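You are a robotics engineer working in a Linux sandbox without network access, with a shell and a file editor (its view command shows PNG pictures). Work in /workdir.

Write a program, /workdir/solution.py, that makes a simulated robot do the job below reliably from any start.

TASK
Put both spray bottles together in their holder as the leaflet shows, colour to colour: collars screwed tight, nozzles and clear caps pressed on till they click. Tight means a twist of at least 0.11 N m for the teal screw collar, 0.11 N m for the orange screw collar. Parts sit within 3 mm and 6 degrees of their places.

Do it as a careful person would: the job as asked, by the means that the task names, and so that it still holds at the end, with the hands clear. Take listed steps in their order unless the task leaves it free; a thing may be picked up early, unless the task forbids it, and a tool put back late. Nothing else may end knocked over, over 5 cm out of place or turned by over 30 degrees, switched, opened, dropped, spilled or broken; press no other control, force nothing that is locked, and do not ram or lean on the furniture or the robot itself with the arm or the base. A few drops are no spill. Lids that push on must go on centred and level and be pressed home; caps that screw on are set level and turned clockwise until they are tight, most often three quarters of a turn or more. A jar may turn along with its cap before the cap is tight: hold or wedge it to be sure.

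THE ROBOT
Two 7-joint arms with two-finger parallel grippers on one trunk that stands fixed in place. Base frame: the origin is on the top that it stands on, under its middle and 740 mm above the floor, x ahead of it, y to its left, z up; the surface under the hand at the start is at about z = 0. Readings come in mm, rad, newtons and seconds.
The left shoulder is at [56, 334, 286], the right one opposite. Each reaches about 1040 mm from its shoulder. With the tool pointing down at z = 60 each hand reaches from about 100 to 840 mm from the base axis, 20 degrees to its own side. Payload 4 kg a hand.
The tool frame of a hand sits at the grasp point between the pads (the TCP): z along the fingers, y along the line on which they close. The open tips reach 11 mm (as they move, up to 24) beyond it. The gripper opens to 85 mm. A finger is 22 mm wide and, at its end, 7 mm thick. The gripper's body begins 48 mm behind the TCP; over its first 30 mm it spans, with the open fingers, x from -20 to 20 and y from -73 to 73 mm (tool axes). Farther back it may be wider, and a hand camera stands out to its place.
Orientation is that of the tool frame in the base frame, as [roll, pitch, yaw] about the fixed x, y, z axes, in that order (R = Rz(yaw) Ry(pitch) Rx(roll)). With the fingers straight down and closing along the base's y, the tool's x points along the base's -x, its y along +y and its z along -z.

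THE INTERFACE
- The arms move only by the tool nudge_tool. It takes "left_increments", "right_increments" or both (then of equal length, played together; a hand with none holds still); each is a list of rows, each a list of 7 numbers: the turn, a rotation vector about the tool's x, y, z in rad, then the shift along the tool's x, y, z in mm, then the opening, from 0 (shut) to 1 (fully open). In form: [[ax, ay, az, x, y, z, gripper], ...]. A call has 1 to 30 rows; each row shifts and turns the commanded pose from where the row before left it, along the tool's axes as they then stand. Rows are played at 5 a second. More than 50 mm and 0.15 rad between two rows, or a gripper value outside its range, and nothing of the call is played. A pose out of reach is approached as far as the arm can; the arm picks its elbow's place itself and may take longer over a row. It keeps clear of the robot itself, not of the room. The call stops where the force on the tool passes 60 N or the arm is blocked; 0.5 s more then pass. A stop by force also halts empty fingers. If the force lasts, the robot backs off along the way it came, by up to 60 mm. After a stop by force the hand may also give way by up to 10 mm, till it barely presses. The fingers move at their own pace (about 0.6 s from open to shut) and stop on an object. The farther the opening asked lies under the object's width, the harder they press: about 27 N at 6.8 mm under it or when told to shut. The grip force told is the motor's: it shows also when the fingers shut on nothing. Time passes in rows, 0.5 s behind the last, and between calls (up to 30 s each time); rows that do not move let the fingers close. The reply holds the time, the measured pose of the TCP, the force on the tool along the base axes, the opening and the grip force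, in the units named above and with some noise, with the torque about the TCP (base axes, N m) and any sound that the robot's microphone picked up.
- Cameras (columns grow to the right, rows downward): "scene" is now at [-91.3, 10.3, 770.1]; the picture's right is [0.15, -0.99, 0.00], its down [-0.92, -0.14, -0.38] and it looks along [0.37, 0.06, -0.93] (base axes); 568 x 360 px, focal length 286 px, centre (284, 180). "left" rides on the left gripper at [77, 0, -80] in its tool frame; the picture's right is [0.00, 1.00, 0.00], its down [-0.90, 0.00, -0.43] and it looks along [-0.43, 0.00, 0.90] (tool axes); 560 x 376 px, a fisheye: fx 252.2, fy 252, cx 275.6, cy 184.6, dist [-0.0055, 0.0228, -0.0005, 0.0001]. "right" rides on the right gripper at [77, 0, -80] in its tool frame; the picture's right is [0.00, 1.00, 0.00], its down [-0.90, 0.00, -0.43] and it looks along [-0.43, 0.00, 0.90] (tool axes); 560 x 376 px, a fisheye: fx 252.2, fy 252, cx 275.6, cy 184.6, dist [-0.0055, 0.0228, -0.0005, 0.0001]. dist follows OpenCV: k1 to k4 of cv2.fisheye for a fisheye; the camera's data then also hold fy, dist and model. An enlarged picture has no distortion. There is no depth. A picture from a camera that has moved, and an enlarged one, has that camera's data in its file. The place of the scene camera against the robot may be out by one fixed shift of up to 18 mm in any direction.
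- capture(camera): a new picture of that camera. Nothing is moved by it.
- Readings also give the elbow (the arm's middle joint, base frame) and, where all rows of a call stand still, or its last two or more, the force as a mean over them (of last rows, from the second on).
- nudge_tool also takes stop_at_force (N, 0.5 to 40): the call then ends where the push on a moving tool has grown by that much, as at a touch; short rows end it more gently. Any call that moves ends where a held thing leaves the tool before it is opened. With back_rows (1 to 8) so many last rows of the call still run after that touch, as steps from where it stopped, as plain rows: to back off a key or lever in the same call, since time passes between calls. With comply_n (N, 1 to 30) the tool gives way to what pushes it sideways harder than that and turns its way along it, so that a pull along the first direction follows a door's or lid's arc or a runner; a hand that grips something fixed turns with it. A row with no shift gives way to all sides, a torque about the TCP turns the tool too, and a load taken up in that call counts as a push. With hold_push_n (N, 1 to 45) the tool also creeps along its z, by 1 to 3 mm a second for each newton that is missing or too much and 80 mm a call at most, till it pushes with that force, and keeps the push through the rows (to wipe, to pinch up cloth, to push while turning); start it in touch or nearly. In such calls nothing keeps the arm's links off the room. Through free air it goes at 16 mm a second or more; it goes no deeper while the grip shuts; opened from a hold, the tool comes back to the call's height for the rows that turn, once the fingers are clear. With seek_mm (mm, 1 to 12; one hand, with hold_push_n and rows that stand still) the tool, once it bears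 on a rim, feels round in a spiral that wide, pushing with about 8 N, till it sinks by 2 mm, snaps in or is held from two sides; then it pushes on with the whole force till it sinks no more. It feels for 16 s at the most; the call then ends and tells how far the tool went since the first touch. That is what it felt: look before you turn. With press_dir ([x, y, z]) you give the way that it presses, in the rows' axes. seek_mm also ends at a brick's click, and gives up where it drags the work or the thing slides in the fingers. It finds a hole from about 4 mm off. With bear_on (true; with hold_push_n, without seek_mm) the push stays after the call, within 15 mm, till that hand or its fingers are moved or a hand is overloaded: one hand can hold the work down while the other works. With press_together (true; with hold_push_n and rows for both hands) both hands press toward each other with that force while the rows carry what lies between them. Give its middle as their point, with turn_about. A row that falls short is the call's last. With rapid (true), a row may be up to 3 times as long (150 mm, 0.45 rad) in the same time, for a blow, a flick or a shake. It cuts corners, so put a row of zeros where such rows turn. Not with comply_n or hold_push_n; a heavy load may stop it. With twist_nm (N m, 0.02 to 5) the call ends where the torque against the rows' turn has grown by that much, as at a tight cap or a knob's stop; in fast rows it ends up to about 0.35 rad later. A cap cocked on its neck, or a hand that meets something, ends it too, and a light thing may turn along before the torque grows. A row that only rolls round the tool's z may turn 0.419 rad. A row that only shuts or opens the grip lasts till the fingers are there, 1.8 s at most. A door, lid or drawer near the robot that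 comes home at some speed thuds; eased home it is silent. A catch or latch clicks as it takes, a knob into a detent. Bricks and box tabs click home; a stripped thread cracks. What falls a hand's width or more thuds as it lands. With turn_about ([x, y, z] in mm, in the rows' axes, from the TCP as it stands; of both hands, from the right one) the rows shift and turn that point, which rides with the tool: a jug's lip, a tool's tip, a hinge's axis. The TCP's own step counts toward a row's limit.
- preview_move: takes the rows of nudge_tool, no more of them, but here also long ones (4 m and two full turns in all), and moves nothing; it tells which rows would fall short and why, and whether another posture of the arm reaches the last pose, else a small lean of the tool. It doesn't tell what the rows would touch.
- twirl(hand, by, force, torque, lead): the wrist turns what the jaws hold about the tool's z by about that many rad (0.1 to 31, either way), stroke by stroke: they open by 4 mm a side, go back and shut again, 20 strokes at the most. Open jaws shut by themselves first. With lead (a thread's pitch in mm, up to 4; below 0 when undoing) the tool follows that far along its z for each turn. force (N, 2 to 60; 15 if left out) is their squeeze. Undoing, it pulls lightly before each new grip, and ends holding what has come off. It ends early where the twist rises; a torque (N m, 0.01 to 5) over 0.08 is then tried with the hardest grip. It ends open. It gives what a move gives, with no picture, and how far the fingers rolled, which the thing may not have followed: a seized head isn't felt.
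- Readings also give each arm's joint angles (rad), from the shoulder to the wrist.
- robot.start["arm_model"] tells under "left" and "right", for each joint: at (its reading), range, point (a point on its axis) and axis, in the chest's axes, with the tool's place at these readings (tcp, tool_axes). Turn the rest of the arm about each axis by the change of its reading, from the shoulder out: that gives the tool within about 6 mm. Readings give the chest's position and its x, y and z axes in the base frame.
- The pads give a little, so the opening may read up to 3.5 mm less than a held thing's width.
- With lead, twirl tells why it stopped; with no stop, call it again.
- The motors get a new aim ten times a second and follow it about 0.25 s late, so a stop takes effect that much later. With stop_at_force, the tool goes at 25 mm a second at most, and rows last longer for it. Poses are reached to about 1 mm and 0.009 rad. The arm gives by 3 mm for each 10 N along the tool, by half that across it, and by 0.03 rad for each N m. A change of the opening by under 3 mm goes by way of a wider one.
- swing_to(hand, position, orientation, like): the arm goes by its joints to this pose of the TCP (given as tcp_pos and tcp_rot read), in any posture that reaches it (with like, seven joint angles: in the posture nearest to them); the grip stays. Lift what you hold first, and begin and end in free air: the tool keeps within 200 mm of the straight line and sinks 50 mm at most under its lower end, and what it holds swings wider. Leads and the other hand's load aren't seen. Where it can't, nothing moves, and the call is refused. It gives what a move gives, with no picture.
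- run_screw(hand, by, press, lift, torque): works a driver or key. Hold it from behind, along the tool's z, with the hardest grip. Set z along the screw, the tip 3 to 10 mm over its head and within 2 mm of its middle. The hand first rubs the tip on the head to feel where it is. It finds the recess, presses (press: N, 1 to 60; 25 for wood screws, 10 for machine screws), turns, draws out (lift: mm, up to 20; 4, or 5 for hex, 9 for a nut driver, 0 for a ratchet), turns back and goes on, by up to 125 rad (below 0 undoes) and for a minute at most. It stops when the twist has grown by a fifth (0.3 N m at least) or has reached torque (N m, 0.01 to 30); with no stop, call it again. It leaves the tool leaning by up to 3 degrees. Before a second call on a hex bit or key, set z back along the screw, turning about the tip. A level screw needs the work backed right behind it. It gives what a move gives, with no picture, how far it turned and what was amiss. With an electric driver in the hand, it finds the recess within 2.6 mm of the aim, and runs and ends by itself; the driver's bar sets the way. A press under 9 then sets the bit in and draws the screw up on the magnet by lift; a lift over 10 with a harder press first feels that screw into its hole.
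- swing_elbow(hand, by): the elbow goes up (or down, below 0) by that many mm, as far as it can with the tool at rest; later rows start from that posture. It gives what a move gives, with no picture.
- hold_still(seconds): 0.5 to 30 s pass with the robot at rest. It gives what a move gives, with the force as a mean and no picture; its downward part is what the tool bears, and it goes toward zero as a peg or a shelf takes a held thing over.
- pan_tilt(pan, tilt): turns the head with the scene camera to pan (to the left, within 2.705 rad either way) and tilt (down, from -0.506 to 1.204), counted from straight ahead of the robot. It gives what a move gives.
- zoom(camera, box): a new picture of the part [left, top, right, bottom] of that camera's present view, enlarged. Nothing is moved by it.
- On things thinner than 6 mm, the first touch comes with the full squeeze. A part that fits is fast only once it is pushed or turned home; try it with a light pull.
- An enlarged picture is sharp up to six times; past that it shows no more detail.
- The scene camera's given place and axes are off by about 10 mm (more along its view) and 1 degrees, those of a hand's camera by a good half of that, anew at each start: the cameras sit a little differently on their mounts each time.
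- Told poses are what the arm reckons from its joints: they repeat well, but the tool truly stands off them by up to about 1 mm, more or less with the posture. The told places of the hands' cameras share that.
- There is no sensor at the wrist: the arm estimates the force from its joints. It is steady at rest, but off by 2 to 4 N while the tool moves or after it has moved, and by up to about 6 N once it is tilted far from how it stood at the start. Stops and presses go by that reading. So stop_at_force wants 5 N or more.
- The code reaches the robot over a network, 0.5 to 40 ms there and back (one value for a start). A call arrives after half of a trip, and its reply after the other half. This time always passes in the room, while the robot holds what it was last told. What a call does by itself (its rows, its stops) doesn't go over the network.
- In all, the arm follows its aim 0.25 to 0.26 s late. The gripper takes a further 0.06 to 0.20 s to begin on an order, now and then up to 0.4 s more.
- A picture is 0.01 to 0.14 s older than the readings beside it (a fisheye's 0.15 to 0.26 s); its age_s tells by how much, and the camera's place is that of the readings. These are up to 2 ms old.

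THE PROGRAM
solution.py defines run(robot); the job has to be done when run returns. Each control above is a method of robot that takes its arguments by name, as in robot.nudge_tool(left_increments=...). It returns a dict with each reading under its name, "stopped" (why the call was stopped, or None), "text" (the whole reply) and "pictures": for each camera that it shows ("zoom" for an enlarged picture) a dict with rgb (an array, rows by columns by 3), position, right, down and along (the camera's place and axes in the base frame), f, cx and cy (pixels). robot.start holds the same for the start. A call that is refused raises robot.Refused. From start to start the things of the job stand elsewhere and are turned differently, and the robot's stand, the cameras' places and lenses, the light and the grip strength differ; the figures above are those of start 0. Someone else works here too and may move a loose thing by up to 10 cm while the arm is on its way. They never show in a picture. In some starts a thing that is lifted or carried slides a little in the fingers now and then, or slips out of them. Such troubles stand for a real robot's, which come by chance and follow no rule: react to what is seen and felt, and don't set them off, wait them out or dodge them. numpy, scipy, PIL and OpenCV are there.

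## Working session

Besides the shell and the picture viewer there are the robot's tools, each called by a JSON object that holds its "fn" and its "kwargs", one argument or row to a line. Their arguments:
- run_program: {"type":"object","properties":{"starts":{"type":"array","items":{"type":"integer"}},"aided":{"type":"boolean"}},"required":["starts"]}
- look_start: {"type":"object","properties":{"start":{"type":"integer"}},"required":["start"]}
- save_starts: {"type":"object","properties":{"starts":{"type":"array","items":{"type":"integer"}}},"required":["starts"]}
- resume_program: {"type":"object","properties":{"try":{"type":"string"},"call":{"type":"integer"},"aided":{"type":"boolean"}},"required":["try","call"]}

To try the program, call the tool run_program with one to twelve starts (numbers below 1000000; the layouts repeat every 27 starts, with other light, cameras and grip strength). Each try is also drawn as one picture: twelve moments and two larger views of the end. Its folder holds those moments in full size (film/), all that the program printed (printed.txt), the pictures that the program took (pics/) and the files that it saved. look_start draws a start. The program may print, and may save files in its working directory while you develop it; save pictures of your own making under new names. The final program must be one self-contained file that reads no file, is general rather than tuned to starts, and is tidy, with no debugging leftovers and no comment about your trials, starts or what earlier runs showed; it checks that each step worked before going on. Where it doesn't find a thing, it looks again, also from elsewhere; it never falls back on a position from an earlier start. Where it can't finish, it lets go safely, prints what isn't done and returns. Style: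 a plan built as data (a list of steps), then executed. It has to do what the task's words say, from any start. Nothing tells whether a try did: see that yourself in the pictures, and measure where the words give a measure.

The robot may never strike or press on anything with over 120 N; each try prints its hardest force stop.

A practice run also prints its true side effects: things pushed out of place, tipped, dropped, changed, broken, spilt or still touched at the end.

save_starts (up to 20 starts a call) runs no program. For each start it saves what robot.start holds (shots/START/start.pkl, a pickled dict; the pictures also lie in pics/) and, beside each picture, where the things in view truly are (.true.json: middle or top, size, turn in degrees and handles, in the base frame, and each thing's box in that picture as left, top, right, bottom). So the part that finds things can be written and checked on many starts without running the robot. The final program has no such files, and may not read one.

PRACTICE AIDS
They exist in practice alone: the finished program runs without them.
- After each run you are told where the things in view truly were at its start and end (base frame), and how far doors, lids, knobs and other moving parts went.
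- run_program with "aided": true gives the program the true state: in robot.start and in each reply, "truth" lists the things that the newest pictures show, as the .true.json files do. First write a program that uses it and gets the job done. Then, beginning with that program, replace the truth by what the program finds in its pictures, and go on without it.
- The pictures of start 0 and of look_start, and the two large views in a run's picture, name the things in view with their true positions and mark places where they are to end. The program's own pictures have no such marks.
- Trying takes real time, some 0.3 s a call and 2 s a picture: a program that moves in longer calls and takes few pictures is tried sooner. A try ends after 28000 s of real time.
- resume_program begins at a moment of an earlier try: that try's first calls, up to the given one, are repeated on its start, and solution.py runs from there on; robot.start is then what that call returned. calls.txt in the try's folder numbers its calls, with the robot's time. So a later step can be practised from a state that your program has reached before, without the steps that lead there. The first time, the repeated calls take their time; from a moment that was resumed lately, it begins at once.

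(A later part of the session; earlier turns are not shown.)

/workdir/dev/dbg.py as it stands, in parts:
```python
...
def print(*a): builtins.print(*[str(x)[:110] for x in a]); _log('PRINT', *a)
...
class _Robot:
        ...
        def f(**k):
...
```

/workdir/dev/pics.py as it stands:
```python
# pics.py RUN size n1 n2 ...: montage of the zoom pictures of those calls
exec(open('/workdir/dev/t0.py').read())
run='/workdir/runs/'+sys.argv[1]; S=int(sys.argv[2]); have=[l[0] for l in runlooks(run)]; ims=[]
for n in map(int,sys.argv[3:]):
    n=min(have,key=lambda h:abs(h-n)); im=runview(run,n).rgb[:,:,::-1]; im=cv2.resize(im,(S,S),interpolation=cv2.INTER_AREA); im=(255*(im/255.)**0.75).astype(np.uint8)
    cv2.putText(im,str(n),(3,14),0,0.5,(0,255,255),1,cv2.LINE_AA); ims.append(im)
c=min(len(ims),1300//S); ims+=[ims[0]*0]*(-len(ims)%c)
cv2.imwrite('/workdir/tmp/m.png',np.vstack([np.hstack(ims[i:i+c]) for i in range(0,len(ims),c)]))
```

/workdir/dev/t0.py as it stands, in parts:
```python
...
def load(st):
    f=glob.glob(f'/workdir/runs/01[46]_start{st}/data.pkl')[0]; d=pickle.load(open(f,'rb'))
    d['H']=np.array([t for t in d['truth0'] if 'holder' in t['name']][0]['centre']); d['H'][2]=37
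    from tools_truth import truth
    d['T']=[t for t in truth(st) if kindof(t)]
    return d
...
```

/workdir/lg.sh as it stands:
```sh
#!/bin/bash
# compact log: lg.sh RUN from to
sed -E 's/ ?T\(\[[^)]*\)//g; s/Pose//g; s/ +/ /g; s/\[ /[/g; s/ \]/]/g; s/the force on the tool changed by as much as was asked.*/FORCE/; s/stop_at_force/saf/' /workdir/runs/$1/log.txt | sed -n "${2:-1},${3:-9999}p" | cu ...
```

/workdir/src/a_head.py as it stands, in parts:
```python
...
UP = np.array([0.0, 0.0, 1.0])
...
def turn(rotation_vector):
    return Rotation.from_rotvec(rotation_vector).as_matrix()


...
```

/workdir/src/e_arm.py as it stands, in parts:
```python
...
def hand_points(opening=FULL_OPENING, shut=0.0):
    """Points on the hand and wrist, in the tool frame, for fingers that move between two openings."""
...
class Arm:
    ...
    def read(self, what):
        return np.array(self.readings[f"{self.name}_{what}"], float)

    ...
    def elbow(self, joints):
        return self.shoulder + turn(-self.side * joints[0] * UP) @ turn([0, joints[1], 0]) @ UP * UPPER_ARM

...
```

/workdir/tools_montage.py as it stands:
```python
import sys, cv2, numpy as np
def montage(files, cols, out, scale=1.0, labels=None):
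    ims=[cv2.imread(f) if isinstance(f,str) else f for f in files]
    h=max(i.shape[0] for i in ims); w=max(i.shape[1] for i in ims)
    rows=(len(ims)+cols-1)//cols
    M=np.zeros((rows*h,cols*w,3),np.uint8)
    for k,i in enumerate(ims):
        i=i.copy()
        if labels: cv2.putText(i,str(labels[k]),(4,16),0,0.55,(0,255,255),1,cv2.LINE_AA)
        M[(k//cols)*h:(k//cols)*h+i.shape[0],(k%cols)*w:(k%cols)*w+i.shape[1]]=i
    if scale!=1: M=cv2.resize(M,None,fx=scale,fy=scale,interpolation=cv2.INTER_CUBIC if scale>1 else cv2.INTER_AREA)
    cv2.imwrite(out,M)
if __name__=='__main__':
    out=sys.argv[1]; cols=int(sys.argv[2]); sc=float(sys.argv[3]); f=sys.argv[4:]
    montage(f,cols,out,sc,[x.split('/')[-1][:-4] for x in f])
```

{"fn": "run_program", "kwargs": {
  "starts": [27,30,37,38,40,41,44,50],
  "aided": true
}}

```text
start 27: the program ran to its end; ended at 1083 s after 686 calls; force stops 0; side effects: none; picture: runs/032_start27/film.png
truly, at the start (base frame, mm): teal spray bottle middle [151.0, -36.0, 17.0], turned 97.0 degrees; pump with dip tube middle [365.0, -155.0, 68.0], turned -90.0 degrees; orange spray bottle middle [347.0, 405.0, 58.0], turned 104.0 degrees; pump with dip tube middle [365.0, 345.0, 68.0], turned -90.0 degrees; teal screw collar middle [376.0, -13.0, 20.0], turned 79.0 degrees; black spray nozzle middle [282.0, -327.0, 7.0], turned 129.0 degrees; clear dust cap middle [276.0, -195.0, 24.0], turned -80.0 degrees; orange screw collar middle [463.0, -16.0, 20.0], turned 148.0 degrees; black spray nozzle middle [418.0, 129.0, 16.0], turned -48.0 degrees; clear dust cap middle [211.0, 96.0, 24.0], turned 6.0 degrees; spray bottle leaflet middle [651.0, 16.0, 133.0], turned -93.0 degrees; spray project board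 middle [365.0, 95.0, 51.0], turned -90.0 degrees; bottle holder middle [290.0, 95.0, 23.0], turned -90.0 degrees; orange sock middle [579.0, 562.0, 4.0], its own corners (two of the hem, then the upper outer ends) [[438.0, 599.0, 5.0], [571.0, 496.0, 5.0], [731.0, 569.0, 6.0], [704.0, 619.0, 7.0]], the middle of its top edge [551.0, 567.0, 1.0], 100% lying open; teal tea towel middle [307.0, 607.0, 9.0], its own corners [[205.0, 729.0, 1.0], [216.0, 485.0, 1.0], [396.0, 482.0, 2.0], [407.0, 727.0, 1.0]], 53% lying open
truly, at the end (base frame, mm): teal spray bottle middle [290.0, 141.0, 64.0], turned 28.0 degrees; pump with dip tube middle [291.0, 51.0, 80.0], turned -12.0 degrees; orange spray bottle middle [291.0, 51.0, 64.0], turned 118.0 degrees; pump with dip tube middle [290.0, 141.0, 80.0], turned -86.0 degrees; teal screw collar middle [290.0, 141.0, 112.0], turned -115.0 degrees; clear dust cap middle [291.0, 51.0, 133.0], turned -47.0 degrees; orange screw collar middle [291.0, 51.0, 112.0], turned -33.0 degrees; black spray nozzle middle [290.0, 141.0, 135.0], turned -7.0 degrees; clear dust cap middle [290.0, 141.0, 133.0], turned 18.0 degrees; teal tea towel middle [307.0, 607.0, 9.0], its own corners [[205.0, 729.0, 1.0], [216.0, 485.0, 1.0], [396.0, 482.0, 2.0], [407.0, 727.0, 1.0]], 53% lying open
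Both spray bottles are put together.

start 30: the program ran to its end; ended at 1296 s after 878 calls; force stops 0; side effects: none; picture: runs/032_start30/film.png
truly, at the start (base frame, mm): teal spray bottle middle [409.0, 70.0, 58.0], turned -136.0 degrees; pump with dip tube middle [315.0, -155.0, 68.0], turned -90.0 degrees; orange spray bottle middle [393.0, 166.0, 58.0], turned 158.0 degrees; pump with dip tube middle [315.0, 345.0, 68.0], turned -90.0 degrees; teal screw collar middle [185.0, 347.0, 20.0], turned 24.0 degrees; black spray nozzle middle [364.0, -85.0, 16.0], turned 28.0 degrees; clear dust cap middle [218.0, -310.0, 15.0], turned -75.0 degrees; orange screw collar middle [255.0, -100.0, 20.0], turned -164.0 degrees; black spray nozzle middle [359.0, 314.0, 16.0], turned -63.0 degrees; clear dust cap middle [241.0, 322.0, 24.0], turned -129.0 degrees; orange sock middle [529.0, 562.0, 4.0], its own corners (two of the hem, then the upper outer ends) [[388.0, 599.0, 5.0], [521.0, 496.0, 5.0], [681.0, 569.0, 6.0], [654.0, 619.0, 7.0]], the middle of its top edge [501.0, 567.0, 1.0], 100% lying open; spray project board middle [315.0, 95.0, 51.0], turned -90.0 degrees; bottle holder middle [240.0, 95.0, 23.0], turned -90.0 degrees; spray bottle leaflet middle [603.0, 130.0, 133.0], turned -85.0 degrees; orange sock middle [529.0, 650.0, 4.0], its own corners (two of the hem, then the upper outer ends) [[388.0, 687.0, 5.0], [521.0, 584.0, 5.0], [681.0, 657.0, 6.0], [654.0, 707.0, 7.0]], the middle of its top edge [501.0, 655.0, 1.0], 100% lying open; teal tea towel middle [257.0, 607.0, 9.0], its own corners [[155.0, 729.0, 1.0], [166.0, 485.0, 1.0], [346.0, 482.0, 2.0], [357.0, 727.0, 1.0]], 53% lying open
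truly, at the end (base frame, mm): teal spray bottle middle [241.0, 139.0, 64.0], turned -63.0 degrees; orange spray bottle middle [241.0, 50.0, 64.0], turned 172.0 degrees; pump with dip tube middle [242.0, 139.0, 80.0], turned -83.0 degrees; teal screw collar middle [241.0, 139.0, 112.0], turned 129.0 degrees; black spray nozzle middle [241.0, 139.0, 135.0], turned 106.0 degrees; clear dust cap middle [241.0, 139.0, 134.0], turned 19.0 degrees; orange screw collar middle [241.0, 50.0, 112.0], turned 75.0 degrees; black spray nozzle middle [242.0, 50.0, 135.0], turned -74.0 degrees; clear dust cap middle [241.0, 50.0, 133.0], turned -127.0 degrees; teal tea towel middle [257.0, 607.0, 9.0], its own corners [[155.0, 729.0, 1.0], [166.0, 485.0, 1.0], [346.0, 482.0, 2.0], [357.0, 727.0, 1.0]], 53% lying open
stand the orange bottle in the orange ring: the orange bottle has left the fingers
Both spray bottles are put together.

start 37: the program ran to its end; ended at 1489 s after 900 calls; force stops 0; side effects: none; picture: runs/032_start37/film.png
truly, at the start (base frame, mm): teal spray bottle middle [349.0, -7.0, 58.0], turned 122.0 degrees; pump with dip tube middle [315.0, -155.0, 68.0], turned -90.0 degrees; orange spray bottle middle [302.0, 399.0, 58.0], turned 31.0 degrees; pump with dip tube middle [315.0, 345.0, 68.0], turned -90.0 degrees; teal screw collar middle [126.0, -19.0, 11.0], turned -70.0 degrees; black spray nozzle middle [337.0, 172.0, 16.0], turned -68.0 degrees; clear dust cap middle [379.0, -109.0, 24.0], turned 14.0 degrees; orange screw collar middle [406.0, 34.0, 20.0], turned 148.0 degrees; black spray nozzle middle [268.0, 478.0, 7.0], turned 153.0 degrees; clear dust cap middle [133.0, 281.0, 13.0], turned -91.0 degrees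; orange sock middle [529.0, 562.0, 4.0], its own corners (two of the hem, then the upper outer ends) [[388.0, 599.0, 5.0], [521.0, 496.0, 5.0], [681.0, 569.0, 6.0], [654.0, 619.0, 7.0]], the middle of its top edge [501.0, 567.0, 1.0], 100% lying open; spray project board middle [315.0, 95.0, 51.0], turned -90.0 degrees; spray bottle leaflet middle [599.0, 110.0, 133.0], turned -90.0 degrees; orange sock middle [529.0, 650.0, 4.0], its own corners (two of the hem, then the upper outer ends) [[388.0, 687.0, 5.0], [521.0, 584.0, 5.0], [681.0, 657.0, 6.0], [654.0, 707.0, 7.0]], the middle of its top edge [501.0, 655.0, 1.0], 100% lying open; bottle holder middle [240.0, 95.0, 23.0], turned -90.0 degrees; teal tea towel middle [257.0, 607.0, 9.0], its own corners [[155.0, 729.0, 1.0], [166.0, 485.0, 1.0], [346.0, 482.0, 2.0], [357.0, 727.0, 1.0]], 53% lying open
truly, at the end (base frame, mm): teal spray bottle middle [240.0, 139.0, 64.0], turned -166.0 degrees; pump with dip tube middle [238.0, 48.0, 80.0], turned -36.0 degrees; orange spray bottle middle [239.0, 49.0, 64.0], turned -31.0 degrees; pump with dip tube middle [240.0, 138.0, 80.0], turned -88.0 degrees; teal screw collar middle [240.0, 139.0, 112.0], turned 155.0 degrees; black spray nozzle middle [240.0, 138.0, 135.0], turned -17.0 degrees; clear dust cap middle [379.0, -109.0, 24.0], turned 14.0 degrees; orange screw collar middle [239.0, 49.0, 112.0], turned -41.0 degrees; black spray nozzle middle [268.0, 478.0, 7.0], turned 153.0 degrees; clear dust cap middle [240.0, 139.0, 133.0], turned 138.0 degrees; teal tea towel middle [257.0, 607.0, 9.0], its own corners [[155.0, 729.0, 1.0], [166.0, 485.0, 1.0], [346.0, 482.0, 3.0], [357.0, 727.0, 1.0]], 53% lying open
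press a nozzle onto the teal bottle: the nozzle is no longer where it was
press a nozzle onto the orange bottle: the nozzle is no longer where it was
press a nozzle onto the orange bottle: the nozzle is no longer where it was
press a nozzle onto the orange bottle: the nozzle is no longer where it was
press a nozzle onto the orange bottle: the nozzle is no longer where it was
press a nozzle onto the orange bottle: the nozzle is no longer where it was
Not done: press a nozzle onto the orange bottle; press a cap onto the orange bottle

start 38: the program ran to its end; ended at 1552 s after 807 calls; force stops 0; side effects: none; picture: runs/032_start38/film.png
truly, at the start (base frame, mm): teal spray bottle middle [252.0, -282.0, 17.0], turned 2.0 degrees; pump with dip tube middle [365.0, -105.0, 68.0], turned -90.0 degrees; orange spray bottle middle [423.0, 341.0, 58.0], turned 76.0 degrees; pump with dip tube middle [365.0, 395.0, 68.0], turned -90.0 degrees; teal screw collar middle [428.0, 179.0, 20.0], turned -28.0 degrees; black spray nozzle middle [462.0, 87.0, 16.0], turned -10.0 degrees; clear dust cap middle [306.0, -131.0, 24.0], turned 69.0 degrees; orange screw collar middle [441.0, -28.0, 20.0], turned -103.0 degrees; black spray nozzle middle [188.0, 299.0, 7.0], turned 24.0 degrees; clear dust cap middle [197.0, 384.0, 15.0], turned -117.0 degrees; bottle holder middle [290.0, 145.0, 23.0], turned -90.0 degrees; spray project board middle [365.0, 145.0, 51.0], turned -90.0 degrees; spray bottle leaflet middle [650.0, 100.0, 133.0], turned -94.0 degrees
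truly, at the end (base frame, mm): teal spray bottle middle [290.0, 191.0, 64.0], turned 41.0 degrees; pump with dip tube middle [290.0, 192.0, 80.0], turned -4.0 degrees; orange spray bottle middle [290.0, 101.0, 64.0], turned 82.0 degrees; pump with dip tube middle [211.0, 236.0, 11.0], turned 117.0 degrees; teal screw collar middle [290.0, 191.0, 113.0], turned 116.0 degrees; black spray nozzle middle [290.0, 192.0, 135.0], turned 28.0 degrees; clear dust cap middle [290.0, 191.0, 133.0], turned 139.0 degrees; orange screw collar middle [441.0, -28.0, 20.0], turned -103.0 degrees; black spray nozzle middle [188.0, 299.0, 7.0], turned 24.0 degrees; clear dust cap middle [197.0, 384.0, 15.0], turned -117.0 degrees; teal tea towel middle [306.0, 657.0, 9.0], its own corners [[204.0, 779.0, 1.0], [216.0, 535.0, 1.0], [396.0, 532.0, 2.0], [406.0, 777.0, 1.0]], 53% lying open
put a pump into the teal bottle: the pump does not sit right on the teal stack
put a pump into the orange bottle: no pump is to be found
put a pump into the orange bottle: no pump is to be found
put a pump into the orange bottle: no pump is to be found
put a pump into the orange bottle: no pump is to be found
put a pump into the orange bottle: no pump is to be found
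set the teal collar on the teal bottle: the teal collar has left the fingers
Not done: put a pump into the orange bottle; centre the pump on the orange bottle; set the orange collar on th

start 40: the program ran to its end; ended at 1022 s after 665 calls; force stops 0; side effects: none; picture: runs/032_start40/film.png
truly, at the start (base frame, mm): teal spray bottle middle [161.0, -321.0, 17.0], turned -90.0 degrees; pump with dip tube middle [365.0, -305.0, 68.0], turned -90.0 degrees; orange spray bottle middle [460.0, 123.0, 58.0], turned 2.0 degrees; pump with dip tube middle [365.0, 195.0, 68.0], turned -90.0 degrees; teal screw collar middle [221.0, 99.0, 20.0], turned -71.0 degrees; black spray nozzle middle [311.0, -398.0, 16.0], turned -11.0 degrees; clear dust cap middle [350.0, -372.0, 24.0], turned 99.0 degrees; orange screw collar middle [360.0, -144.0, 20.0], turned 125.0 degrees; black spray nozzle middle [428.0, -81.0, 16.0], turned -67.0 degrees; clear dust cap middle [366.0, 235.0, 24.0], turned -19.0 degrees; spray bottle leaflet middle [653.0, -34.0, 133.0], turned -94.0 degrees; spray project board middle [365.0, -55.0, 51.0], turned -90.0 degrees; bottle holder middle [290.0, -55.0, 23.0], turned -90.0 degrees
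truly, at the end (base frame, mm): teal spray bottle middle [291.0, -10.0, 64.0], turned -152.0 degrees; pump with dip tube middle [291.0, -101.0, 80.0], turned 3.0 degrees; orange spray bottle middle [291.0, -100.0, 64.0], turned 20.0 degrees; pump with dip tube middle [292.0, -11.0, 80.0], turned -75.0 degrees; teal screw collar middle [291.0, -10.0, 112.0], turned 111.0 degrees; black spray nozzle middle [291.0, -11.0, 135.0], turned 93.0 degrees; clear dust cap middle [291.0, -10.0, 133.0], turned 174.0 degrees; orange screw collar middle [291.0, -100.0, 112.0], turned 11.0 degrees; black spray nozzle middle [291.0, -101.0, 135.0], turned -4.0 degrees; clear dust cap middle [291.0, -100.0, 133.0], turned 31.0 degrees; teal tea towel middle [307.0, 457.0, 9.0], its own corners [[204.0, 579.0, 1.0], [216.0, 335.0, 1.0], [396.0, 332.0, 2.0], [406.0, 577.0, 1.0]], 53% lying open
stand the teal bottle in the teal ring: something is in the way of the teal bottle
stand the teal bottle in the teal ring: something is in the way of the teal bottle
Both spray bottles are put together.

start 41: the program ran to its end; ended at 1082 s after 705 calls; force stops 0; side effects: none; picture: runs/032_start41/film.png
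truly, at the start (base frame, mm): teal spray bottle middle [356.0, -206.0, 58.0], turned 83.0 degrees; pump with dip tube middle [315.0, -155.0, 68.0], turned -90.0 degrees; orange spray bottle middle [207.0, 276.0, 58.0], turned 117.0 degrees; pump with dip tube middle [315.0, 345.0, 68.0], turned -90.0 degrees; teal screw collar middle [147.0, 66.0, 16.0], turned -85.0 degrees; black spray nozzle middle [358.0, -164.0, 16.0], turned 179.0 degrees; clear dust cap middle [333.0, 6.0, 24.0], turned 47.0 degrees; orange screw collar middle [249.0, -255.0, 20.0], turned 65.0 degrees; black spray nozzle middle [175.0, 207.0, 16.0], turned -172.0 degrees; clear dust cap middle [360.0, 444.0, 24.0], turned -12.0 degrees; spray bottle leaflet middle [604.0, 112.0, 133.0], turned -92.0 degrees; spray project board middle [315.0, 95.0, 51.0], turned -90.0 degrees; bottle holder middle [240.0, 95.0, 23.0], turned -90.0 degrees; orange sock middle [529.0, 562.0, 4.0], its own corners (two of the hem, then the upper outer ends) [[388.0, 599.0, 5.0], [521.0, 496.0, 5.0], [681.0, 569.0, 6.0], [654.0, 619.0, 7.0]], the middle of its top edge [501.0, 567.0, 1.0], 100% lying open; orange sock middle [529.0, 650.0, 4.0], its own corners (two of the hem, then the upper outer ends) [[388.0, 687.0, 5.0], [521.0, 584.0, 5.0], [681.0, 657.0, 6.0], [654.0, 707.0, 7.0]], the middle of its top edge [501.0, 655.0, 1.0], 100% lying open
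truly, at the end (base frame, mm): teal spray bottle middle [240.0, 141.0, 64.0], turned 179.0 degrees; pump with dip tube middle [240.0, 52.0, 80.0], turned -6.0 degrees; orange spray bottle middle [239.0, 52.0, 64.0], turned 119.0 degrees; pump with dip tube middle [240.0, 142.0, 80.0], turned -96.0 degrees; teal screw collar middle [240.0, 141.0, 113.0], turned 121.0 degrees; black spray nozzle middle [240.0, 52.0, 135.0], turned -82.0 degrees; clear dust cap middle [240.0, 141.0, 133.0], turned 122.0 degrees; orange screw collar middle [239.0, 52.0, 113.0], turned 0.0 degrees; black spray nozzle middle [240.0, 142.0, 135.0], turned 153.0 degrees; clear dust cap middle [239.0, 52.0, 133.0], turned -33.0 degrees; teal tea towel middle [257.0, 607.0, 9.0], its own corners [[155.0, 729.0, 1.0], [166.0, 485.0, 1.0], [346.0, 482.0, 2.0], [357.0, 727.0, 1.0]], 53% lying open
set the teal collar on the teal bottle: the teal collar is no longer where it was
Both spray bottles are put together.

start 44: the program ran to its end; ended at 1956 s after 1308 calls; force stops 0; side effects: none; picture: runs/032_start44/film.png
truly, at the start (base frame, mm): teal spray bottle middle [285.0, 13.0, 58.0], turned 131.0 degrees; pump with dip tube middle [365.0, -105.0, 68.0], turned -90.0 degrees; orange spray bottle middle [183.0, 208.0, 49.0], turned -141.0 degrees; pump with dip tube middle [365.0, 395.0, 68.0], turned -90.0 degrees; teal screw collar middle [308.0, 268.0, 20.0], turned -130.0 degrees; black spray nozzle middle [197.0, -53.0, 7.0], turned -151.0 degrees; clear dust cap middle [329.0, -240.0, 12.0], turned 171.0 degrees; orange screw collar middle [427.0, 47.0, 20.0], turned 153.0 degrees; black spray nozzle middle [378.0, 248.0, 16.0], turned 95.0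 degrees; clear dust cap middle [260.0, 483.0, 24.0], turned -143.0 degrees; bottle holder middle [290.0, 145.0, 23.0], turned -90.0 degrees; spray project board middle [365.0, 145.0, 51.0], turned -90.0 degrees; spray bottle leaflet middle [658.0, 198.0, 133.0], turned -91.0 degrees; orange sock middle [579.0, 612.0, 4.0], its own corners (two of the hem, then the upper outer ends) [[437.0, 649.0, 5.0], [571.0, 547.0, 5.0], [731.0, 619.0, 6.0], [704.0, 670.0, 7.0]], the middle of its top edge [550.0, 617.0, 1.0], 100% lying open; teal tea towel middle [306.0, 657.0, 9.0], its own corners [[204.0, 779.0, 1.0], [216.0, 535.0, 1.0], [396.0, 532.0, 2.0], [406.0, 777.0, 1.0]], 53% lying open
truly, at the end (base frame, mm): teal spray bottle middle [285.0, 190.0, 69.0], turned 177.0 degrees; pump with dip tube middle [277.0, 101.0, 84.0], turned -14.0 degrees; orange spray bottle middle [282.0, 101.0, 69.0], turned -88.0 degrees; pump with dip tube middle [282.0, 190.0, 84.0], turned -98.0 degrees; teal screw collar middle [277.0, 190.0, 116.0], turned 90.0 degrees; black spray nozzle middle [264.0, 102.0, 138.0], turned -146.0 degrees; clear dust cap middle [419.0, 155.0, 24.0], turned -135.0 degrees; orange screw collar middle [270.0, 101.0, 116.0], turned -24.0 degrees; black spray nozzle middle [273.0, 190.0, 138.0], turned 113.0 degrees; clear dust cap middle [260.0, 483.0, 24.0], turned -143.0 degrees; teal tea towel middle [306.0, 657.0, 9.0], its own corners [[204.0, 779.0, 1.0], [216.0, 535.0, 1.0], [396.0, 532.0, 2.0], [406.0, 777.0, 1.0]], 53% lying open
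screw the orange collar tight: the orange bottle is not in its ring
screw the orange collar tight: the orange bottle is not in its ring
screw the orange collar tight: the orange bottle is not in its ring
press a cap onto the teal bottle: the teal stack is not as it should be
press a cap onto the teal bottle: the teal stack is not as it should be
press a cap onto the teal bottle: the teal stack is not as it should be
press a cap onto the teal bottle: the teal stack is not as it should be
press a cap onto the teal bottle: the teal stack is not as it should be
press a cap onto the orange bottle: the orange stack is not as it should be
press a cap onto the orange bottle: the orange stack is not as it should be
press a cap onto the orange bottle: the orange stack is not as it should be
press a cap onto the orange bottle: the orange stack is not as it should be
press a cap onto the orange bottle: the orange stack is not as it should be
Not done: press a cap onto the teal bottle; press a cap onto the orange bottle

start 50: the program ran to its end; ended at 965 s after 631 calls; force stops 0; side effects: none; picture: runs/032_start50/film.png
truly, at the start (base frame, mm): teal spray bottle middle [438.0, -75.0, 58.0], turned -40.0 degrees; pump with dip tube middle [365.0, -205.0, 68.0], turned -90.0 degrees; orange spray bottle middle [396.0, 255.0, 58.0], turned 174.0 degrees; pump with dip tube middle [365.0, 295.0, 68.0], turned -90.0 degrees; teal screw collar middle [201.0, 141.0, 17.0], turned -140.0 degrees; black spray nozzle middle [347.0, -19.0, 16.0], turned -80.0 degrees; clear dust cap middle [382.0, -246.0, 24.0], turned -11.0 degrees; orange screw collar middle [195.0, 59.0, 15.0], turned -177.0 degrees; black spray nozzle middle [257.0, 300.0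, 16.0], turned 103.0 degrees; clear dust cap middle [306.0, 252.0, 24.0], turned -114.0 degrees; orange sock middle [579.0, 512.0, 4.0], its own corners (two of the hem, then the upper outer ends) [[438.0, 549.0, 5.0], [571.0, 447.0, 5.0], [731.0, 519.0, 6.0], [704.0, 570.0, 7.0]], the middle of its top edge [550.0, 517.0, 1.0], 100% lying open; orange sock middle [579.0, 600.0, 4.0], its own corners (two of the hem, then the upper outer ends) [[437.0, 637.0, 5.0], [571.0, 535.0, 5.0], [731.0, 607.0, 6.0], [704.0, 658.0, 7.0]], the middle of its top edge [550.0, 605.0, 1.0], 100% lying open; bottle holder middle [290.0, 45.0, 23.0], turned -90.0 degrees; spray project board middle [365.0, 45.0, 51.0], turned -90.0 degrees; teal tea towel middle [306.0, 557.0, 9.0], its own corners [[204.0, 679.0, 1.0], [216.0, 435.0, 1.0], [396.0, 432.0, 2.0], [406.0, 677.0, 1.0]], 53% lying open; spray bottle leaflet middle [653.0, 0.0, 133.0], turned -94.0 degrees
truly, at the end (base frame, mm): teal spray bottle middle [291.0, 90.0, 64.0], turned 40.0 degrees; orange spray bottle middle [291.0, -1.0, 64.0], turned -179.0 degrees; pump with dip tube middle [292.0, 90.0, 80.0], turned -86.0 degrees; teal screw collar middle [291.0, 90.0, 112.0], turned 32.0 degrees; black spray nozzle middle [292.0, 90.0, 135.0], turned -165.0 degrees; clear dust cap middle [291.0, -1.0, 133.0], turned 140.0 degrees; orange screw collar middle [291.0, -1.0, 112.0], turned -11.0 degrees; black spray nozzle middle [291.0, -1.0, 135.0], turned 120.0 degrees; clear dust cap middle [291.0, 90.0, 133.0], turned -97.0 degrees; teal tea towel middle [306.0, 557.0, 9.0], its own corners [[204.0, 679.0, 1.0], [216.0, 435.0, 1.0], [396.0, 432.0, 2.0], [406.0, 677.0, 1.0]], 53% lying open
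Both spray bottles are put together.
```

```bash
cd /workdir; grep -h "leant" runs/032*/log.txt | wc -l; ./lg.sh 032_start44 1 9999 200 | grep -n "NEWPOS bottle holder\|STEP\|PRINT" | cut -c1-140 | head -24; ./lg.sh 032_start44 1 9999 170 | sed -n '/STEP screw the orange/,/STEP press a nozzle onto the teal/p' | head -22
```

```text
0
1: 0.0 #0 === STEP find the holder and the parts real 0
12: 70.1 #50 === STEP stand the teal bottle in the teal ring real 157
24: 140.8 #86 === STEP stand the orange bottle in the orange ring real 249
47: 230.9 #147 === STEP put a pump into the teal bottle real 364
61: 280.8 #183 === STEP centre the pump on the teal bottle real 429
67: 297.8 #197 === STEP put a pump into the orange bottle real 448
79: 350.8 #235 === STEP centre the pump on the orange bottle real 512
85: 374.3 #250 === STEP set the teal collar on the teal bottle real 538
117: 557.8 #392 === STEP screw the teal collar tight real 843
151: 693.6 #477 === STEP set the orange collar on the orange bottle real 1199
183: 876.1 #622 === STEP screw the orange collar tight real 1659
185: 885.5 #627 PRINT screw the orange collar tight: the orange bottle is not in its ring
187: 890.5 #632 PRINT screw the orange collar tight: the orange bottle is not in its ring
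189: 895.4 #637 PRINT screw the orange collar tight: the orange bottle is not in its ring
217:1014.5 #707 === STEP press a nozzle onto the teal bottle real 2126
229:1062.2 #743 === STEP press a nozzle onto the orange bottle real 2210
241:1113.2 #778 === STEP press a cap onto the teal bottle real 2304
262:1195.6 #824 NEWPOS bottle holder [291. 145. 28.] 9 -90.0
272:1240.1 #852 PRINT press a cap onto the teal bottle: the teal stack is not as it should be
287:1319.1 #903 PRINT press a cap onto the teal bottle: the teal stack is not as it should be
303:1396.8 #954 PRINT press a cap onto the teal bottle: the teal stack is not as it should be
318:1477.6 #1005 PRINT press a cap onto the teal bottle: the teal stack is not as it should be
333:1558.8 #1056 PRINT press a cap onto the teal bottle: the teal stack is not as it should be
334:1558.8 #1056 === STEP press a cap onto the orange bottle real 3050
 876.1 #622 === STEP screw the orange collar tight real 1659
 885.5 #627 lastlook ([291.26 99.88 64.04] t0.0 h52 s0.17) shift [0.23 0.09 0.04]
 885.5 #627 PRINT screw the orange collar tight: the orange bottle is not in its ring
 890.5 #632 lastlook ([291.12 99.76 64.] t0.0 h42 s0.17) shift [0.09 -0.03 -0.]
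 890.5 #632 PRINT screw the orange collar tight: the orange bottle is not in its ring
 895.4 #637 lastlook ([291.01 99.74 64.] t0.0 h55 s0.17) shift [-0.02 -0.04 -0.]
 895.4 #637 PRINT screw the orange collar tight: the orange bottle is not in its ring
 900.4 #642 lastlook ([291.93 99.95 64.09] t0.0 h46 s0.21) shift [0.9 0.16 0.09]
 903.1 #643 right [299.3 92.9 72.1] F [1.8, -1.3, -1.7] w 54.4 g 0.0 {'saf': 10} 
 904.5 #644 right [299.2 93. 72.2] F [1.8, -1.2, -1.9] w 32.6 g 27.9 
 912.7 #650 look_at_stack left orange Top120.0 ([289.75 98.56 120.03] t0.9 h92 s0.68)
 922.5 #655 left [290.1 99. 128.9] F [-0.1, -1.0, 1.6] w 27.5 g 30.0 
 923.4 #656 left [290.4 99. 129.1] F [0.3, -0.2, 0.4] w 27.5 g 30.9 {'twist_nm': 0.16} ['stopped in row 2 (left hand): the torque grew by the amount asked; the commanded 
 924.3 #657 left [290.4 98.9 129.] F [0.1, -0.4, 1.8] w 36.5 g 0.1 
 927.7 #661 left [289.9 99.3 129.1] F [2.2, -0.6, 2.2] w 28.2 g 25.5 
 930.6 #662 left [289.8 99.4 128.3] F [0.9, -1.1, 1.6] w 28.2 g 25.8 {'twist_nm': 0.16} ['stopped in row 10 (left hand): the torque grew by the amount asked; the commande
 931.7 #663 left [289.8 99.4 128.3] F [0.3, -1.3, 2.2] w 36.8 g 0.1 
 938.0 #667 left [290. 98.3 129.1] F [2.6, -1.1, 0.5] w 26.9 g 30.8 
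 945.5 #668 left [290.3 98.5 127.] F [1.1, 2.0, 2.0] w 26.9 g 30.6 {'twist_nm': 0.16} 
 946.4 #669 left [289.5 98.7 127.] F [1.9, -0.8, 1.1] w 37.1 g 0.1 
 955.5 #674 left [289.9 98.8 128.9] F [2.3, 0.7, 0.9] w 28.2 g 30.2 
 960.6 #675 left [289.9 98.9 126.9] F [1.4, 0.2, 1.5] w 28.2 g 30.3 {'twist_nm': 0.16} 
```

```bash
cd /workdir && python3 - <<'E'
import cv2,glob,numpy as np
F=sorted(glob.glob('runs/032_start44/film/*'));print([f.split('/')[-1] for f in F])
E
```

```text
['00_0s.png', '01_48s.png', '02_138s.png', '03_218s.png', '04_342s.png', '05_523s.png', '06_800s.png', '07_988s.png', '08_1216s.png', '09_1424s.png', '10_1650s.png', '11_1956s.png']
```

```bash
cd /workdir && ./lg.sh 032_start44 241 271 200; ./lg.sh 032_start44 85 116 120 | grep -v "^ *[0-9.]* #[0-9]* \(left\|right\).* w 4" | sed -E "s/ w [0-9.]+ g [0-9.]+//" | cut -c1-110; python3 dev/pics.py 032_start44 280 627 818 819 820 821 822 823 824 825 826 827 828 829 830 831 832 2>&1 | tail -1
```

```text
1113.2 #778 === STEP press a cap onto the teal bottle real 2304
1127.9 #786 inspect cap ([330.33 -239.92 12.48] t90.0 h-98 s0.51) m0.38 -> cap ([329.2 -240.12 12.4] t90.0 h-99 s0.61) m1.00
1127.9 #786 choose_grasp Grasp(right [331.02 -228.26 34.5] x[0.15 0.99 -0.] z[0. -0. -1.] o42 c208)
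1133.7 #790 lastlook ([329.27 -240.16 12.4] t90.0 h-99 s0.64) shift [0.08 -0.04 0.]
1137.1 #793 right [330.8 -228.2 34.5] F [1.6, 0.4, 0.2] w 42.2 g 0.1 {'saf': 8} 
1138.7 #794 right [331. -228. 34.1] F [1.7, 0.8, 0.8] w 24.0 g 30.6 
1141.3 #797 look_at_load ([-12.28 0. 21.7] t90.0 h180 s0.64) -> ([-12.43 -0.08 21.67] t89.9 h-180 s0.42) world ([328.83 -240.57 192.33] t90.1 h-99 s0.42)
1141.3 #797 choose_grasp Grasp(right [407.25 136.78 36.18] x[0.47 0.63 0.62] z[0.37 0.49 -0.79] o42 c80)
1141.3 #797 choose_resting_place [[427.3 163.53 43.08] [0. -0. -1.] cap ([419.82 153.61 21.4] t90.0 h-127 s0.00) m2.00]
1148.2 #799 NEWPOS clear dust cap [419. 154. 34.] 91 144.0
1151.0 #801 NEWPOS clear dust cap [418. 153. 21.] 91 144.0
1151.0 #801 right [427.3 163.1 43.2] F [0.0, 1.4, 1.4] w 24.0 g 30.2 {'saf': 6} 
1152.4 #802 right [427.3 163.1 43.2] F [-0.1, 1.5, 0.3] w 35.8 g 0.1 
1170.5 #812 inspect cap ([419.82 153.61 21.4] t90.0 h-127 s0.00) m2.00 -> cap ([418.94 151.06 21.4] t90.0 h-126 s0.53) m1.00
1170.5 #812 choose_grasp Grasp(left [411.24 140.29 36.78] x[-0.5 -0.7 -0.5] z[0.29 0.41 -0.87] o42 c77)
1180.4 #816 lastlook ([418.1 151.26 21.39] t90.0 h-125 s0.53) shift [-0.84 0.2 -0.]
1184.2 #819 left [410.9 140.1 37.1] F [-1.1, -2.5, 3.7] w 42.2 g 0.2 {'saf': 8} 
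1185.8 #820 left [410.6 140.3 37.] F [-1.1, -1.6, 2.1] w 24.0 g 30.5 
1188.4 #823 look_at_load ([-3.65 0. 20.16] t120.1 h0 s0.53) -> ([-3.88 -0.1 20.27] t120.2 h-0 s0.48) world ([418.21 151.76 192.4] t89.9 h-125 s0.48)
1188.4 #823 choose_grasp Grasp(left [419.82 153.61 44.] x[0.87 -0.5 0.] z[-0. -0. -1.] o42 c8)
1188.4 #823 choose_resting_place [[414.67 168.35 37.54] [0.28 -0.82 -0.5] cap ([419.82 153.61 24.] t0.0 h0 s0.00) m2.00]
1195.6 #824 NEWPOS bottle holder [291. 145. 28.] 9 -90.0
1203.5 #827 left [414.9 167.7 38.7] F [3.7, -1.3, 5.5] w 24.0 g 30.2 {'saf': 6} ["stopped in row 7 (left hand): FORCE
1204.4 #828 left [414.9 167.7 38.7] F [3.7, -1.4, 4.9] w 36.5 g 0.2 
1221.0 #837 inspect cap ([419.82 153.61 24.] t0.0 h0 s0.00) m2.00 -> cap ([419.02 149.53 24.] t0.0 h100 s0.53) m1.00
1221.0 #837 choose_grasp Grasp(left [419.02 149.53 44.] x[0.87 -0.5 0.] z[0. -0. -1.] o42 c8)
1226.6 #841 lastlook ([418.99 149.99 24.] t0.0 h102 s0.59) shift [-0.03 0.46 0.]
1230.1 #844 left [418.7 149.8 44.2] F [0.5, 0.3, 2.1] w 41.6 g 0.1 {'saf': 8} 
1231.2 #845 NEWPOS clear dust cap [418. 151. 27.] 1 -175.0
1231.2 #845 left [418.6 149.8 44.2] F [0.5, -0.6, 1.7] w 25.0 g 25.5 
1240.1 #852 look_at_stack left teal Top121.2 ([284.67 182.42 121.1] t0.1 h31 s0.26)
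 374.3 #250 === STEP set the teal collar on the teal bottle real 538
 386.7 #258 inspect teal collar ([307.56 264.29 19.83] t2.6 h131 s0.53) m0.33 -> teal collar ([308.68 265.97 2
 386.7 #258 choose_grasp Grasp(left [308.68 265.97 35.27] x[0.26 -0.97 0.] z[0. -0. -1.] o40 c18)
 395.5 #262 lastlook ([308.77 266.14 20.] t0.0 h-21 s0.73) shift [0.09 0.17 0.]
 399.0 #265 left [308.2 266.1 35.2] F [0.5, -1.3, 2.1] {'saf': 8} 
 400.1 #266 left [308.2 266.1 35.1] F [0.7, -0.9, 1.3] 
 407.3 #273 look_at_stack left teal Top124.0 ([289.72 188.26 124.01] t0.1 h96 s0.79)
 407.3 #274 look_at_load ([0.17 0. 15.1] t179.8 h-180 s0.73) -> ([0.17 0.08 12.93] t179.8 h175 s0.48) world ([
 415.4 #277 left [289.5 188.6 141.4] F [1.8, 0.2, 1.7] {'hold_push_n': 5} 
 421.8 #281 left [289.3 188.2 140.3] F [-0.3, -0.1, 4.4] {'hold_push_n': 5} 
 428.0 #285 left [289.7 187.3 140.5] F [-0.2, 0.0, 5.0] {'hold_push_n': 5} 
 434.4 #289 left [289.5 188.7 140.4] F [0.8, -0.8, 5.4] {'hold_push_n': 5} 
 442.2 #295 left [288.7 187.5 140.2] F [-0.4, -1.0, 4.7] {'hold_push_n': 5} 
 450.0 #301 left [291. 186.9 140.5] F [-1.2, -0.9, 4.8] {'hold_push_n': 5} 
 458.0 #307 left [289.7 188.8 140.4] F [0.9, -0.6, 4.9] {'hold_push_n': 5} 
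 465.9 #313 left [289.6 186.4 140.5] F [0.7, -0.8, 6.0] {'hold_push_n': 5} 
 473.9 #319 left [290.9 189.1 135.1] F [1.3, -0.9, 4.5] {'hold_push_n': 5} 
 480.9 #325 left [288.1 188.7 135.3] F [0.8, -0.7, 5.5] {'hold_push_n': 5} 
 488.0 #331 left [289.9 187.4 134.9] F [0.4, -0.5, 4.5] {'hold_push_n': 5} 
 495.0 #337 left [290.2 189.7 135.1] F [0.0, -1.9, 4.3] {'hold_push_n': 5} 
 502.1 #343 left [288. 187.9 135.3] F [-1.0, -0.5, 4.6] {'hold_push_n': 5} 
 509.1 #349 left [291.4 187.2 135.3] F [-0.4, -0.8, 4.8] {'hold_push_n': 5} 
 516.1 #355 left [288.5 190. 135.] F [1.4, -2.1, 4.4] {'hold_push_n': 5} 
 523.1 #361 left [289.8 186.2 135.1] F [0.5, -0.4, 5.0] {'hold_push_n': 5} 
 528.5 #365 left [290.4 189.1 135.2] F [0.4, -1.0, 4.9] {'hold_push_n': 5} 
 533.9 #369 left [288.6 188.4 135.1] F [0.6, -0.2, 4.9] {'hold_push_n': 5} 
 541.0 #375 left [291.2 187.2 135.1] F [-1.9, -0.1, 4.7] {'hold_push_n': 5} 
 548.1 #381 left [288.8 190.6 135.1] F [1.6, -3.8, 4.7] {'hold_push_n': 5} 
 549.9 #383 left [289.3 190.6 135.] F [2.1, -2.5, 4.0] {'saf': 6} 
 549.9 #383 insert False
 557.8 #392 look_at_stack left teal Top120.0 ([289.48 189.11 120.52] t0.5 h-25 s0.72)
```

```bash
cd /workdir && grep "^82[2-5] " runs/032_start44/elbow.txt | cut -c1-170; cat > dev/t13.py <<'E'
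exec(open('dev/t0.py').read())
import re
st=pickle.load(open('shots/0/start.pkl','rb')); M=st['arm_model']
print(M['left'].keys() if isinstance(M['left'],dict) else M['left'][0], st['chest position'])
def fk(side,q):
    s=1 if side=='left' else -1
    R=turn(-s*q[0]*UP)@turn([0,q[1],0]); p=np.array([60,330*s,286.])+R@UP*421
    R=R@turn(-s*q[2]*UP)@turn([0,q[3],0]); p=p+R@UP*314.5
    R=R@turn(s*q[4]*UP)@turn([0,q[5],0])@turn(s*q[6]*UP); R=R*[-1,-1,1]
    return p+R[:,2]*309.5,R
def rows(run):
    out=[]
    for l in open(run+'/elbow.txt'):
        a=[np.array(x.split(),float) for x in re.findall(r'\[([^\]]*)\]',l)]; w=l.split(); out.append((int(w[0]),w[1],w[2],*a))
    return out
for run in sorted(glob.glob('runs/%s*'%sys.argv[1])):
    last={}; errs=[]; o=[]; ey=[]
    y0=pickle.load(open(sorted(glob.glob(run+'/state_*.pkl'))[0],'rb'))[3][:,1].mean()
    for n,kind,h,p,r,E,q in rows(run):
        errs.append(np.linalg.norm(fk(h,q)[0]-p)); ey.append(E[1]-y0+620)
        if kind=='swing' and h in last:
            z=[]
            for t in np.linspace(0,1,21):
                P,R=fk(h,last[h]+(q-last[h])*t); pts=P+hand_points()@R.T; z.append((pts[:,2].min(),P[2],*pts[pts[:,2].argmin()][:2]))
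            z=np.array(z); k=z[:,0].argmin()
            if z[k,0]<165: o.append('#%d low %.0f at (%.0f,%.0f) tcp sink %.0f'%(n,z[k,0],*z[k,2:],min(z[0,1],z[-1,1])-z[:,1].min()))
        last[h]=q
    print(run[-8:],'fk err %.0f'%np.max(errs),'elbow-wall %.0f'%min(ey),'; '.join(o))
E
python3 dev/t13.py 032
```

```text
822 nudge left [410.3 140.8 208. ] [ 3.14  0.53 -2.19] E [172.1 209.  673.1] J [ 0.85  0.4  -0.03  1.85  0.58  1.12  0.99]
824 swing left [415.  168.1 208.9] [ 3.14 -1.04 -1.24] E [234.2 393.9 663.1] J [-0.33  0.46  0.01  2.37 -1.39  1.07  2.78]
825 nudge left [414.5 168.   49.1] [ 3.13 -1.05 -1.23] E [257.1 698.9 335.2] J [-1.06  1.47 -1.04  2.34 -0.48 -0.1   2.32]
dict_keys(['at', 'range', 'point', 'axis', 'slides', 'tcp', 'tool_axes']) [0.0, -0.1, 285.7]
_start27 fk err 759 elbow-wall 188 #85 low 162 at (436,240) tcp sink 5; #123 low 109 at (355,235) tcp sink 77; #403 low 159 at (311,143) tcp sink 14; #497 low 138 at (311,-31) tcp sink 25
_start30 fk err 757 elbow-wall 173 #287 low 164 at (285,288) tcp sink 10; #377 low 145 at (254,244) tcp sink 18; #435 low 159 at (265,148) tcp sink 14; #535 low 136 at (277,-50) tcp sink 28
_start37 fk err 746 elbow-wall 189 #320 low 159 at (272,159) tcp sink 14; #538 low 136 at (270,-45) tcp sink 27; #767 low 162 at (372,242) tcp sink 11; #847 low 151 at (371,149) tcp sink 9; #858 low 139 at (238,33) tcp sink 25
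_start38 fk err 737 elbow-wall 123 #96 low 121 at (263,33) tcp sink 37; #103 low 125 at (293,-2) tcp sink 22; #672 low 154 at (230,453) tcp sink 34; #730 low 161 at (325,207) tcp sink 10
_start40 fk err 795 elbow-wall 235 #126 low 157 at (441,-190) tcp sink 3; #133 low 157 at (375,-254) tcp sink 21; #343 low 128 at (364,191) tcp sink 52; #406 low 153 at (298,-11) tcp sink 24; #510 low 149 at (299,-173) tcp sink 18
_start41 fk err 743 elbow-wall 171 #340 low 146 at (260,235) tcp sink 17; #398 low 157 at (275,164) tcp sink 13; #523 low 134 at (266,-43) tcp sink 25
_start44 fk err 799 elbow-wall 141 #393 low 153 at (228,455) tcp sink 36; #472 low 160 at (329,210) tcp sink 9; #702 low 137 at (318,20) tcp sink 28; #813 low 161 at (376,137) tcp sink 9; #824 low 100 at (298,184) tcp sink 64; #831 low 26 at (111,636) tcp sink 70
_start50 fk err 755 elbow-wall 239 #287 low 139 at (307,358) tcp sink 56; #333 low 155 at (303,89) tcp sink 16; #458 low 138 at (304,-81) tcp sink 22
```

```bash
cd /workdir && python3 - <<'E'
import pickle,numpy as np
np.set_printoptions(precision=3,suppress=True,linewidth=200)
st=pickle.load(open('shots/0/start.pkl','rb')); M=st['arm_model']
for h in ('left','right'): print(h,'range',np.array(M[h]['range']).tolist(),'slides',M[h]['slides'])
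s=open('dev/t13.py').read()
i=s.index('print(M['); j=s.index('def rows')
s=s[:i]+'''def fk(side,q):
    m=M[side]; p=np.array(m['tcp'],float); R=np.array(m['tool_axes'],float).T
    for k in range(6,-1,-1):
        T=turn(np.array(m['axis'][k])*(q[k]-m['at'][k])); p=m['point'][k]+T@(p-m['point'][k]); R=T@R
    return p+st['chest position'],R
'''+s[j:]
s=s.replace("last[h]=q\n","last[h]=q\n        if abs(q[2])>0.35 and kind!='swing': big.append('#%d%s j3 %.1f'%(n,h[0],q[2]))\n").replace("last={};","last={}; big=[];").replace("'; '.join(o))","'; '.join(o),'BIG',len(big),big[::max(len(big)//5,1)])")
open('dev/t13.py','w').write(s)
E
python3 dev/t13.py 032
```

```text
left range [[-3.05433, 3.05433], [-2.19911, 2.19911], [-3.05433, 3.05433], [0.03491, 2.53073], [-3.05433, 3.05433], [-2.04204, 2.04204], [-3.05433, 3.05433]] slides [False, False, False, False, False, False, False]
right range [[-3.05433, 3.05433], [-2.19911, 2.19911], [-3.05433, 3.05433], [0.03491, 2.53073], [-3.05433, 3.05433], [-2.04204, 2.04204], [-3.05433, 3.05433]] slides [False, False, False, False, False, False, False]
_start27 fk err 7 elbow-wall 188 #85 low 161 at (435,236) tcp sink 4; #123 low 109 at (355,234) tcp sink 74; #403 low 161 at (300,126) tcp sink 13; #497 low 139 at (300,-22) tcp sink 24 BIG 169 ['#18l j3 -0.4', '#235l j3 -1.0', '#356r j3 -0.8', '#391r j3 -0.9', '#584r j3 -0.4', '#678r j3 -0.4']
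_start30 fk err 6 elbow-wall 173 #287 low 164 at (286,292) tcp sink 10; #377 low 147 at (236,197) tcp sink 14; #435 low 161 at (246,128) tcp sink 13; #477 low 148 at (204,-32) tcp sink 27; #535 low 139 at (252,-32) tcp sink 24 BIG 167 ['#18l j3 -0.4', '#181l j3 -1.0', '#401r j3 0.5', '#490l j3 0.8', '#526l j3 0.8', '#875l j3 -0.8']
_start37 fk err 6 elbow-wall 189 #320 low 161 at (246,128) tcp sink 12; #538 low 138 at (253,-32) tcp sink 24; #767 low 162 at (371,241) tcp sink 11; #847 low 152 at (356,133) tcp sink 13; #858 low 130 at (310,101) tcp sink 29; #865 low 165 at (413,115) tcp sink 11 BIG 278 ['#27l j3 0.7', '#252r j3 -0.4', '#359l j3 0.4', '#414l j3 0.4', '#469l j3 0.4', '#854l j3 0.6']
_start38 fk err 7 elbow-wall 123 #96 low 123 at (236,15) tcp sink 37; #103 low 129 at (268,-19) tcp sink 29; #672 low 160 at (290,239) tcp sink 5; #730 low 164 at (306,169) tcp sink 9 BIG 100 ['#27l j3 0.8', '#171l j3 -0.8', '#472l j3 -0.8', '#699r j3 -0.8', '#720r j3 -0.8']
_start40 fk err 7 elbow-wall 235 #126 low 154 at (440,-210) tcp sink 5; #133 low 157 at (374,-252) tcp sink 21; #343 low 140 at (283,54) tcp sink 20; #406 low 153 at (292,-16) tcp sink 24; #452 low 152 at (279,-79) tcp sink 21; #510 low 148 at (297,-171) tcp sink 17 BIG 146 ['#15l j3 -0.4', '#243l j3 0.4', '#369r j3 -0.7', '#410l j3 -0.4', '#536r j3 -0.4', '#663l j3 -0.4']
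_start41 fk err 6 elbow-wall 171 #340 low 148 at (238,199) tcp sink 14; #398 low 160 at (244,129) tcp sink 11; #465 low 147 at (209,-34) tcp sink 29; #523 low 136 at (252,-32) tcp sink 23 BIG 163 ['#27l j3 0.6', '#173l j3 -1.1', '#368r j3 -0.9', '#458r j3 -0.4', '#512l j3 0.8', '#698l j3 0.4']
_start44 fk err 7 elbow-wall 141 #393 low 160 at (281,241) tcp sink 5; #472 low 163 at (308,171) tcp sink 7; #702 low 138 at (303,31) tcp sink 25; #813 low 160 at (365,131) tcp sink 9; #824 low 101 at (292,175) tcp sink 61; #831 low 73 at (421,143) tcp sink 89 BIG 320 ['#27l j3 0.7', '#416r j3 -0.8', '#513l j3 0.4', '#577l j3 0.4', '#678l j3 0.8']
_start50 fk err 6 elbow-wall 239 #287 low 148 at (276,160) tcp sink 16; #333 low 156 at (295,81) tcp sink 15; #458 low 139 at (299,-76) tcp sink 21 BIG 136 ['#18l j3 -0.5', '#149l j3 0.4', '#220r j3 -0.4', '#321r j3 -0.9', '#491r j3 -0.4', '#629r j3 0.4']
```

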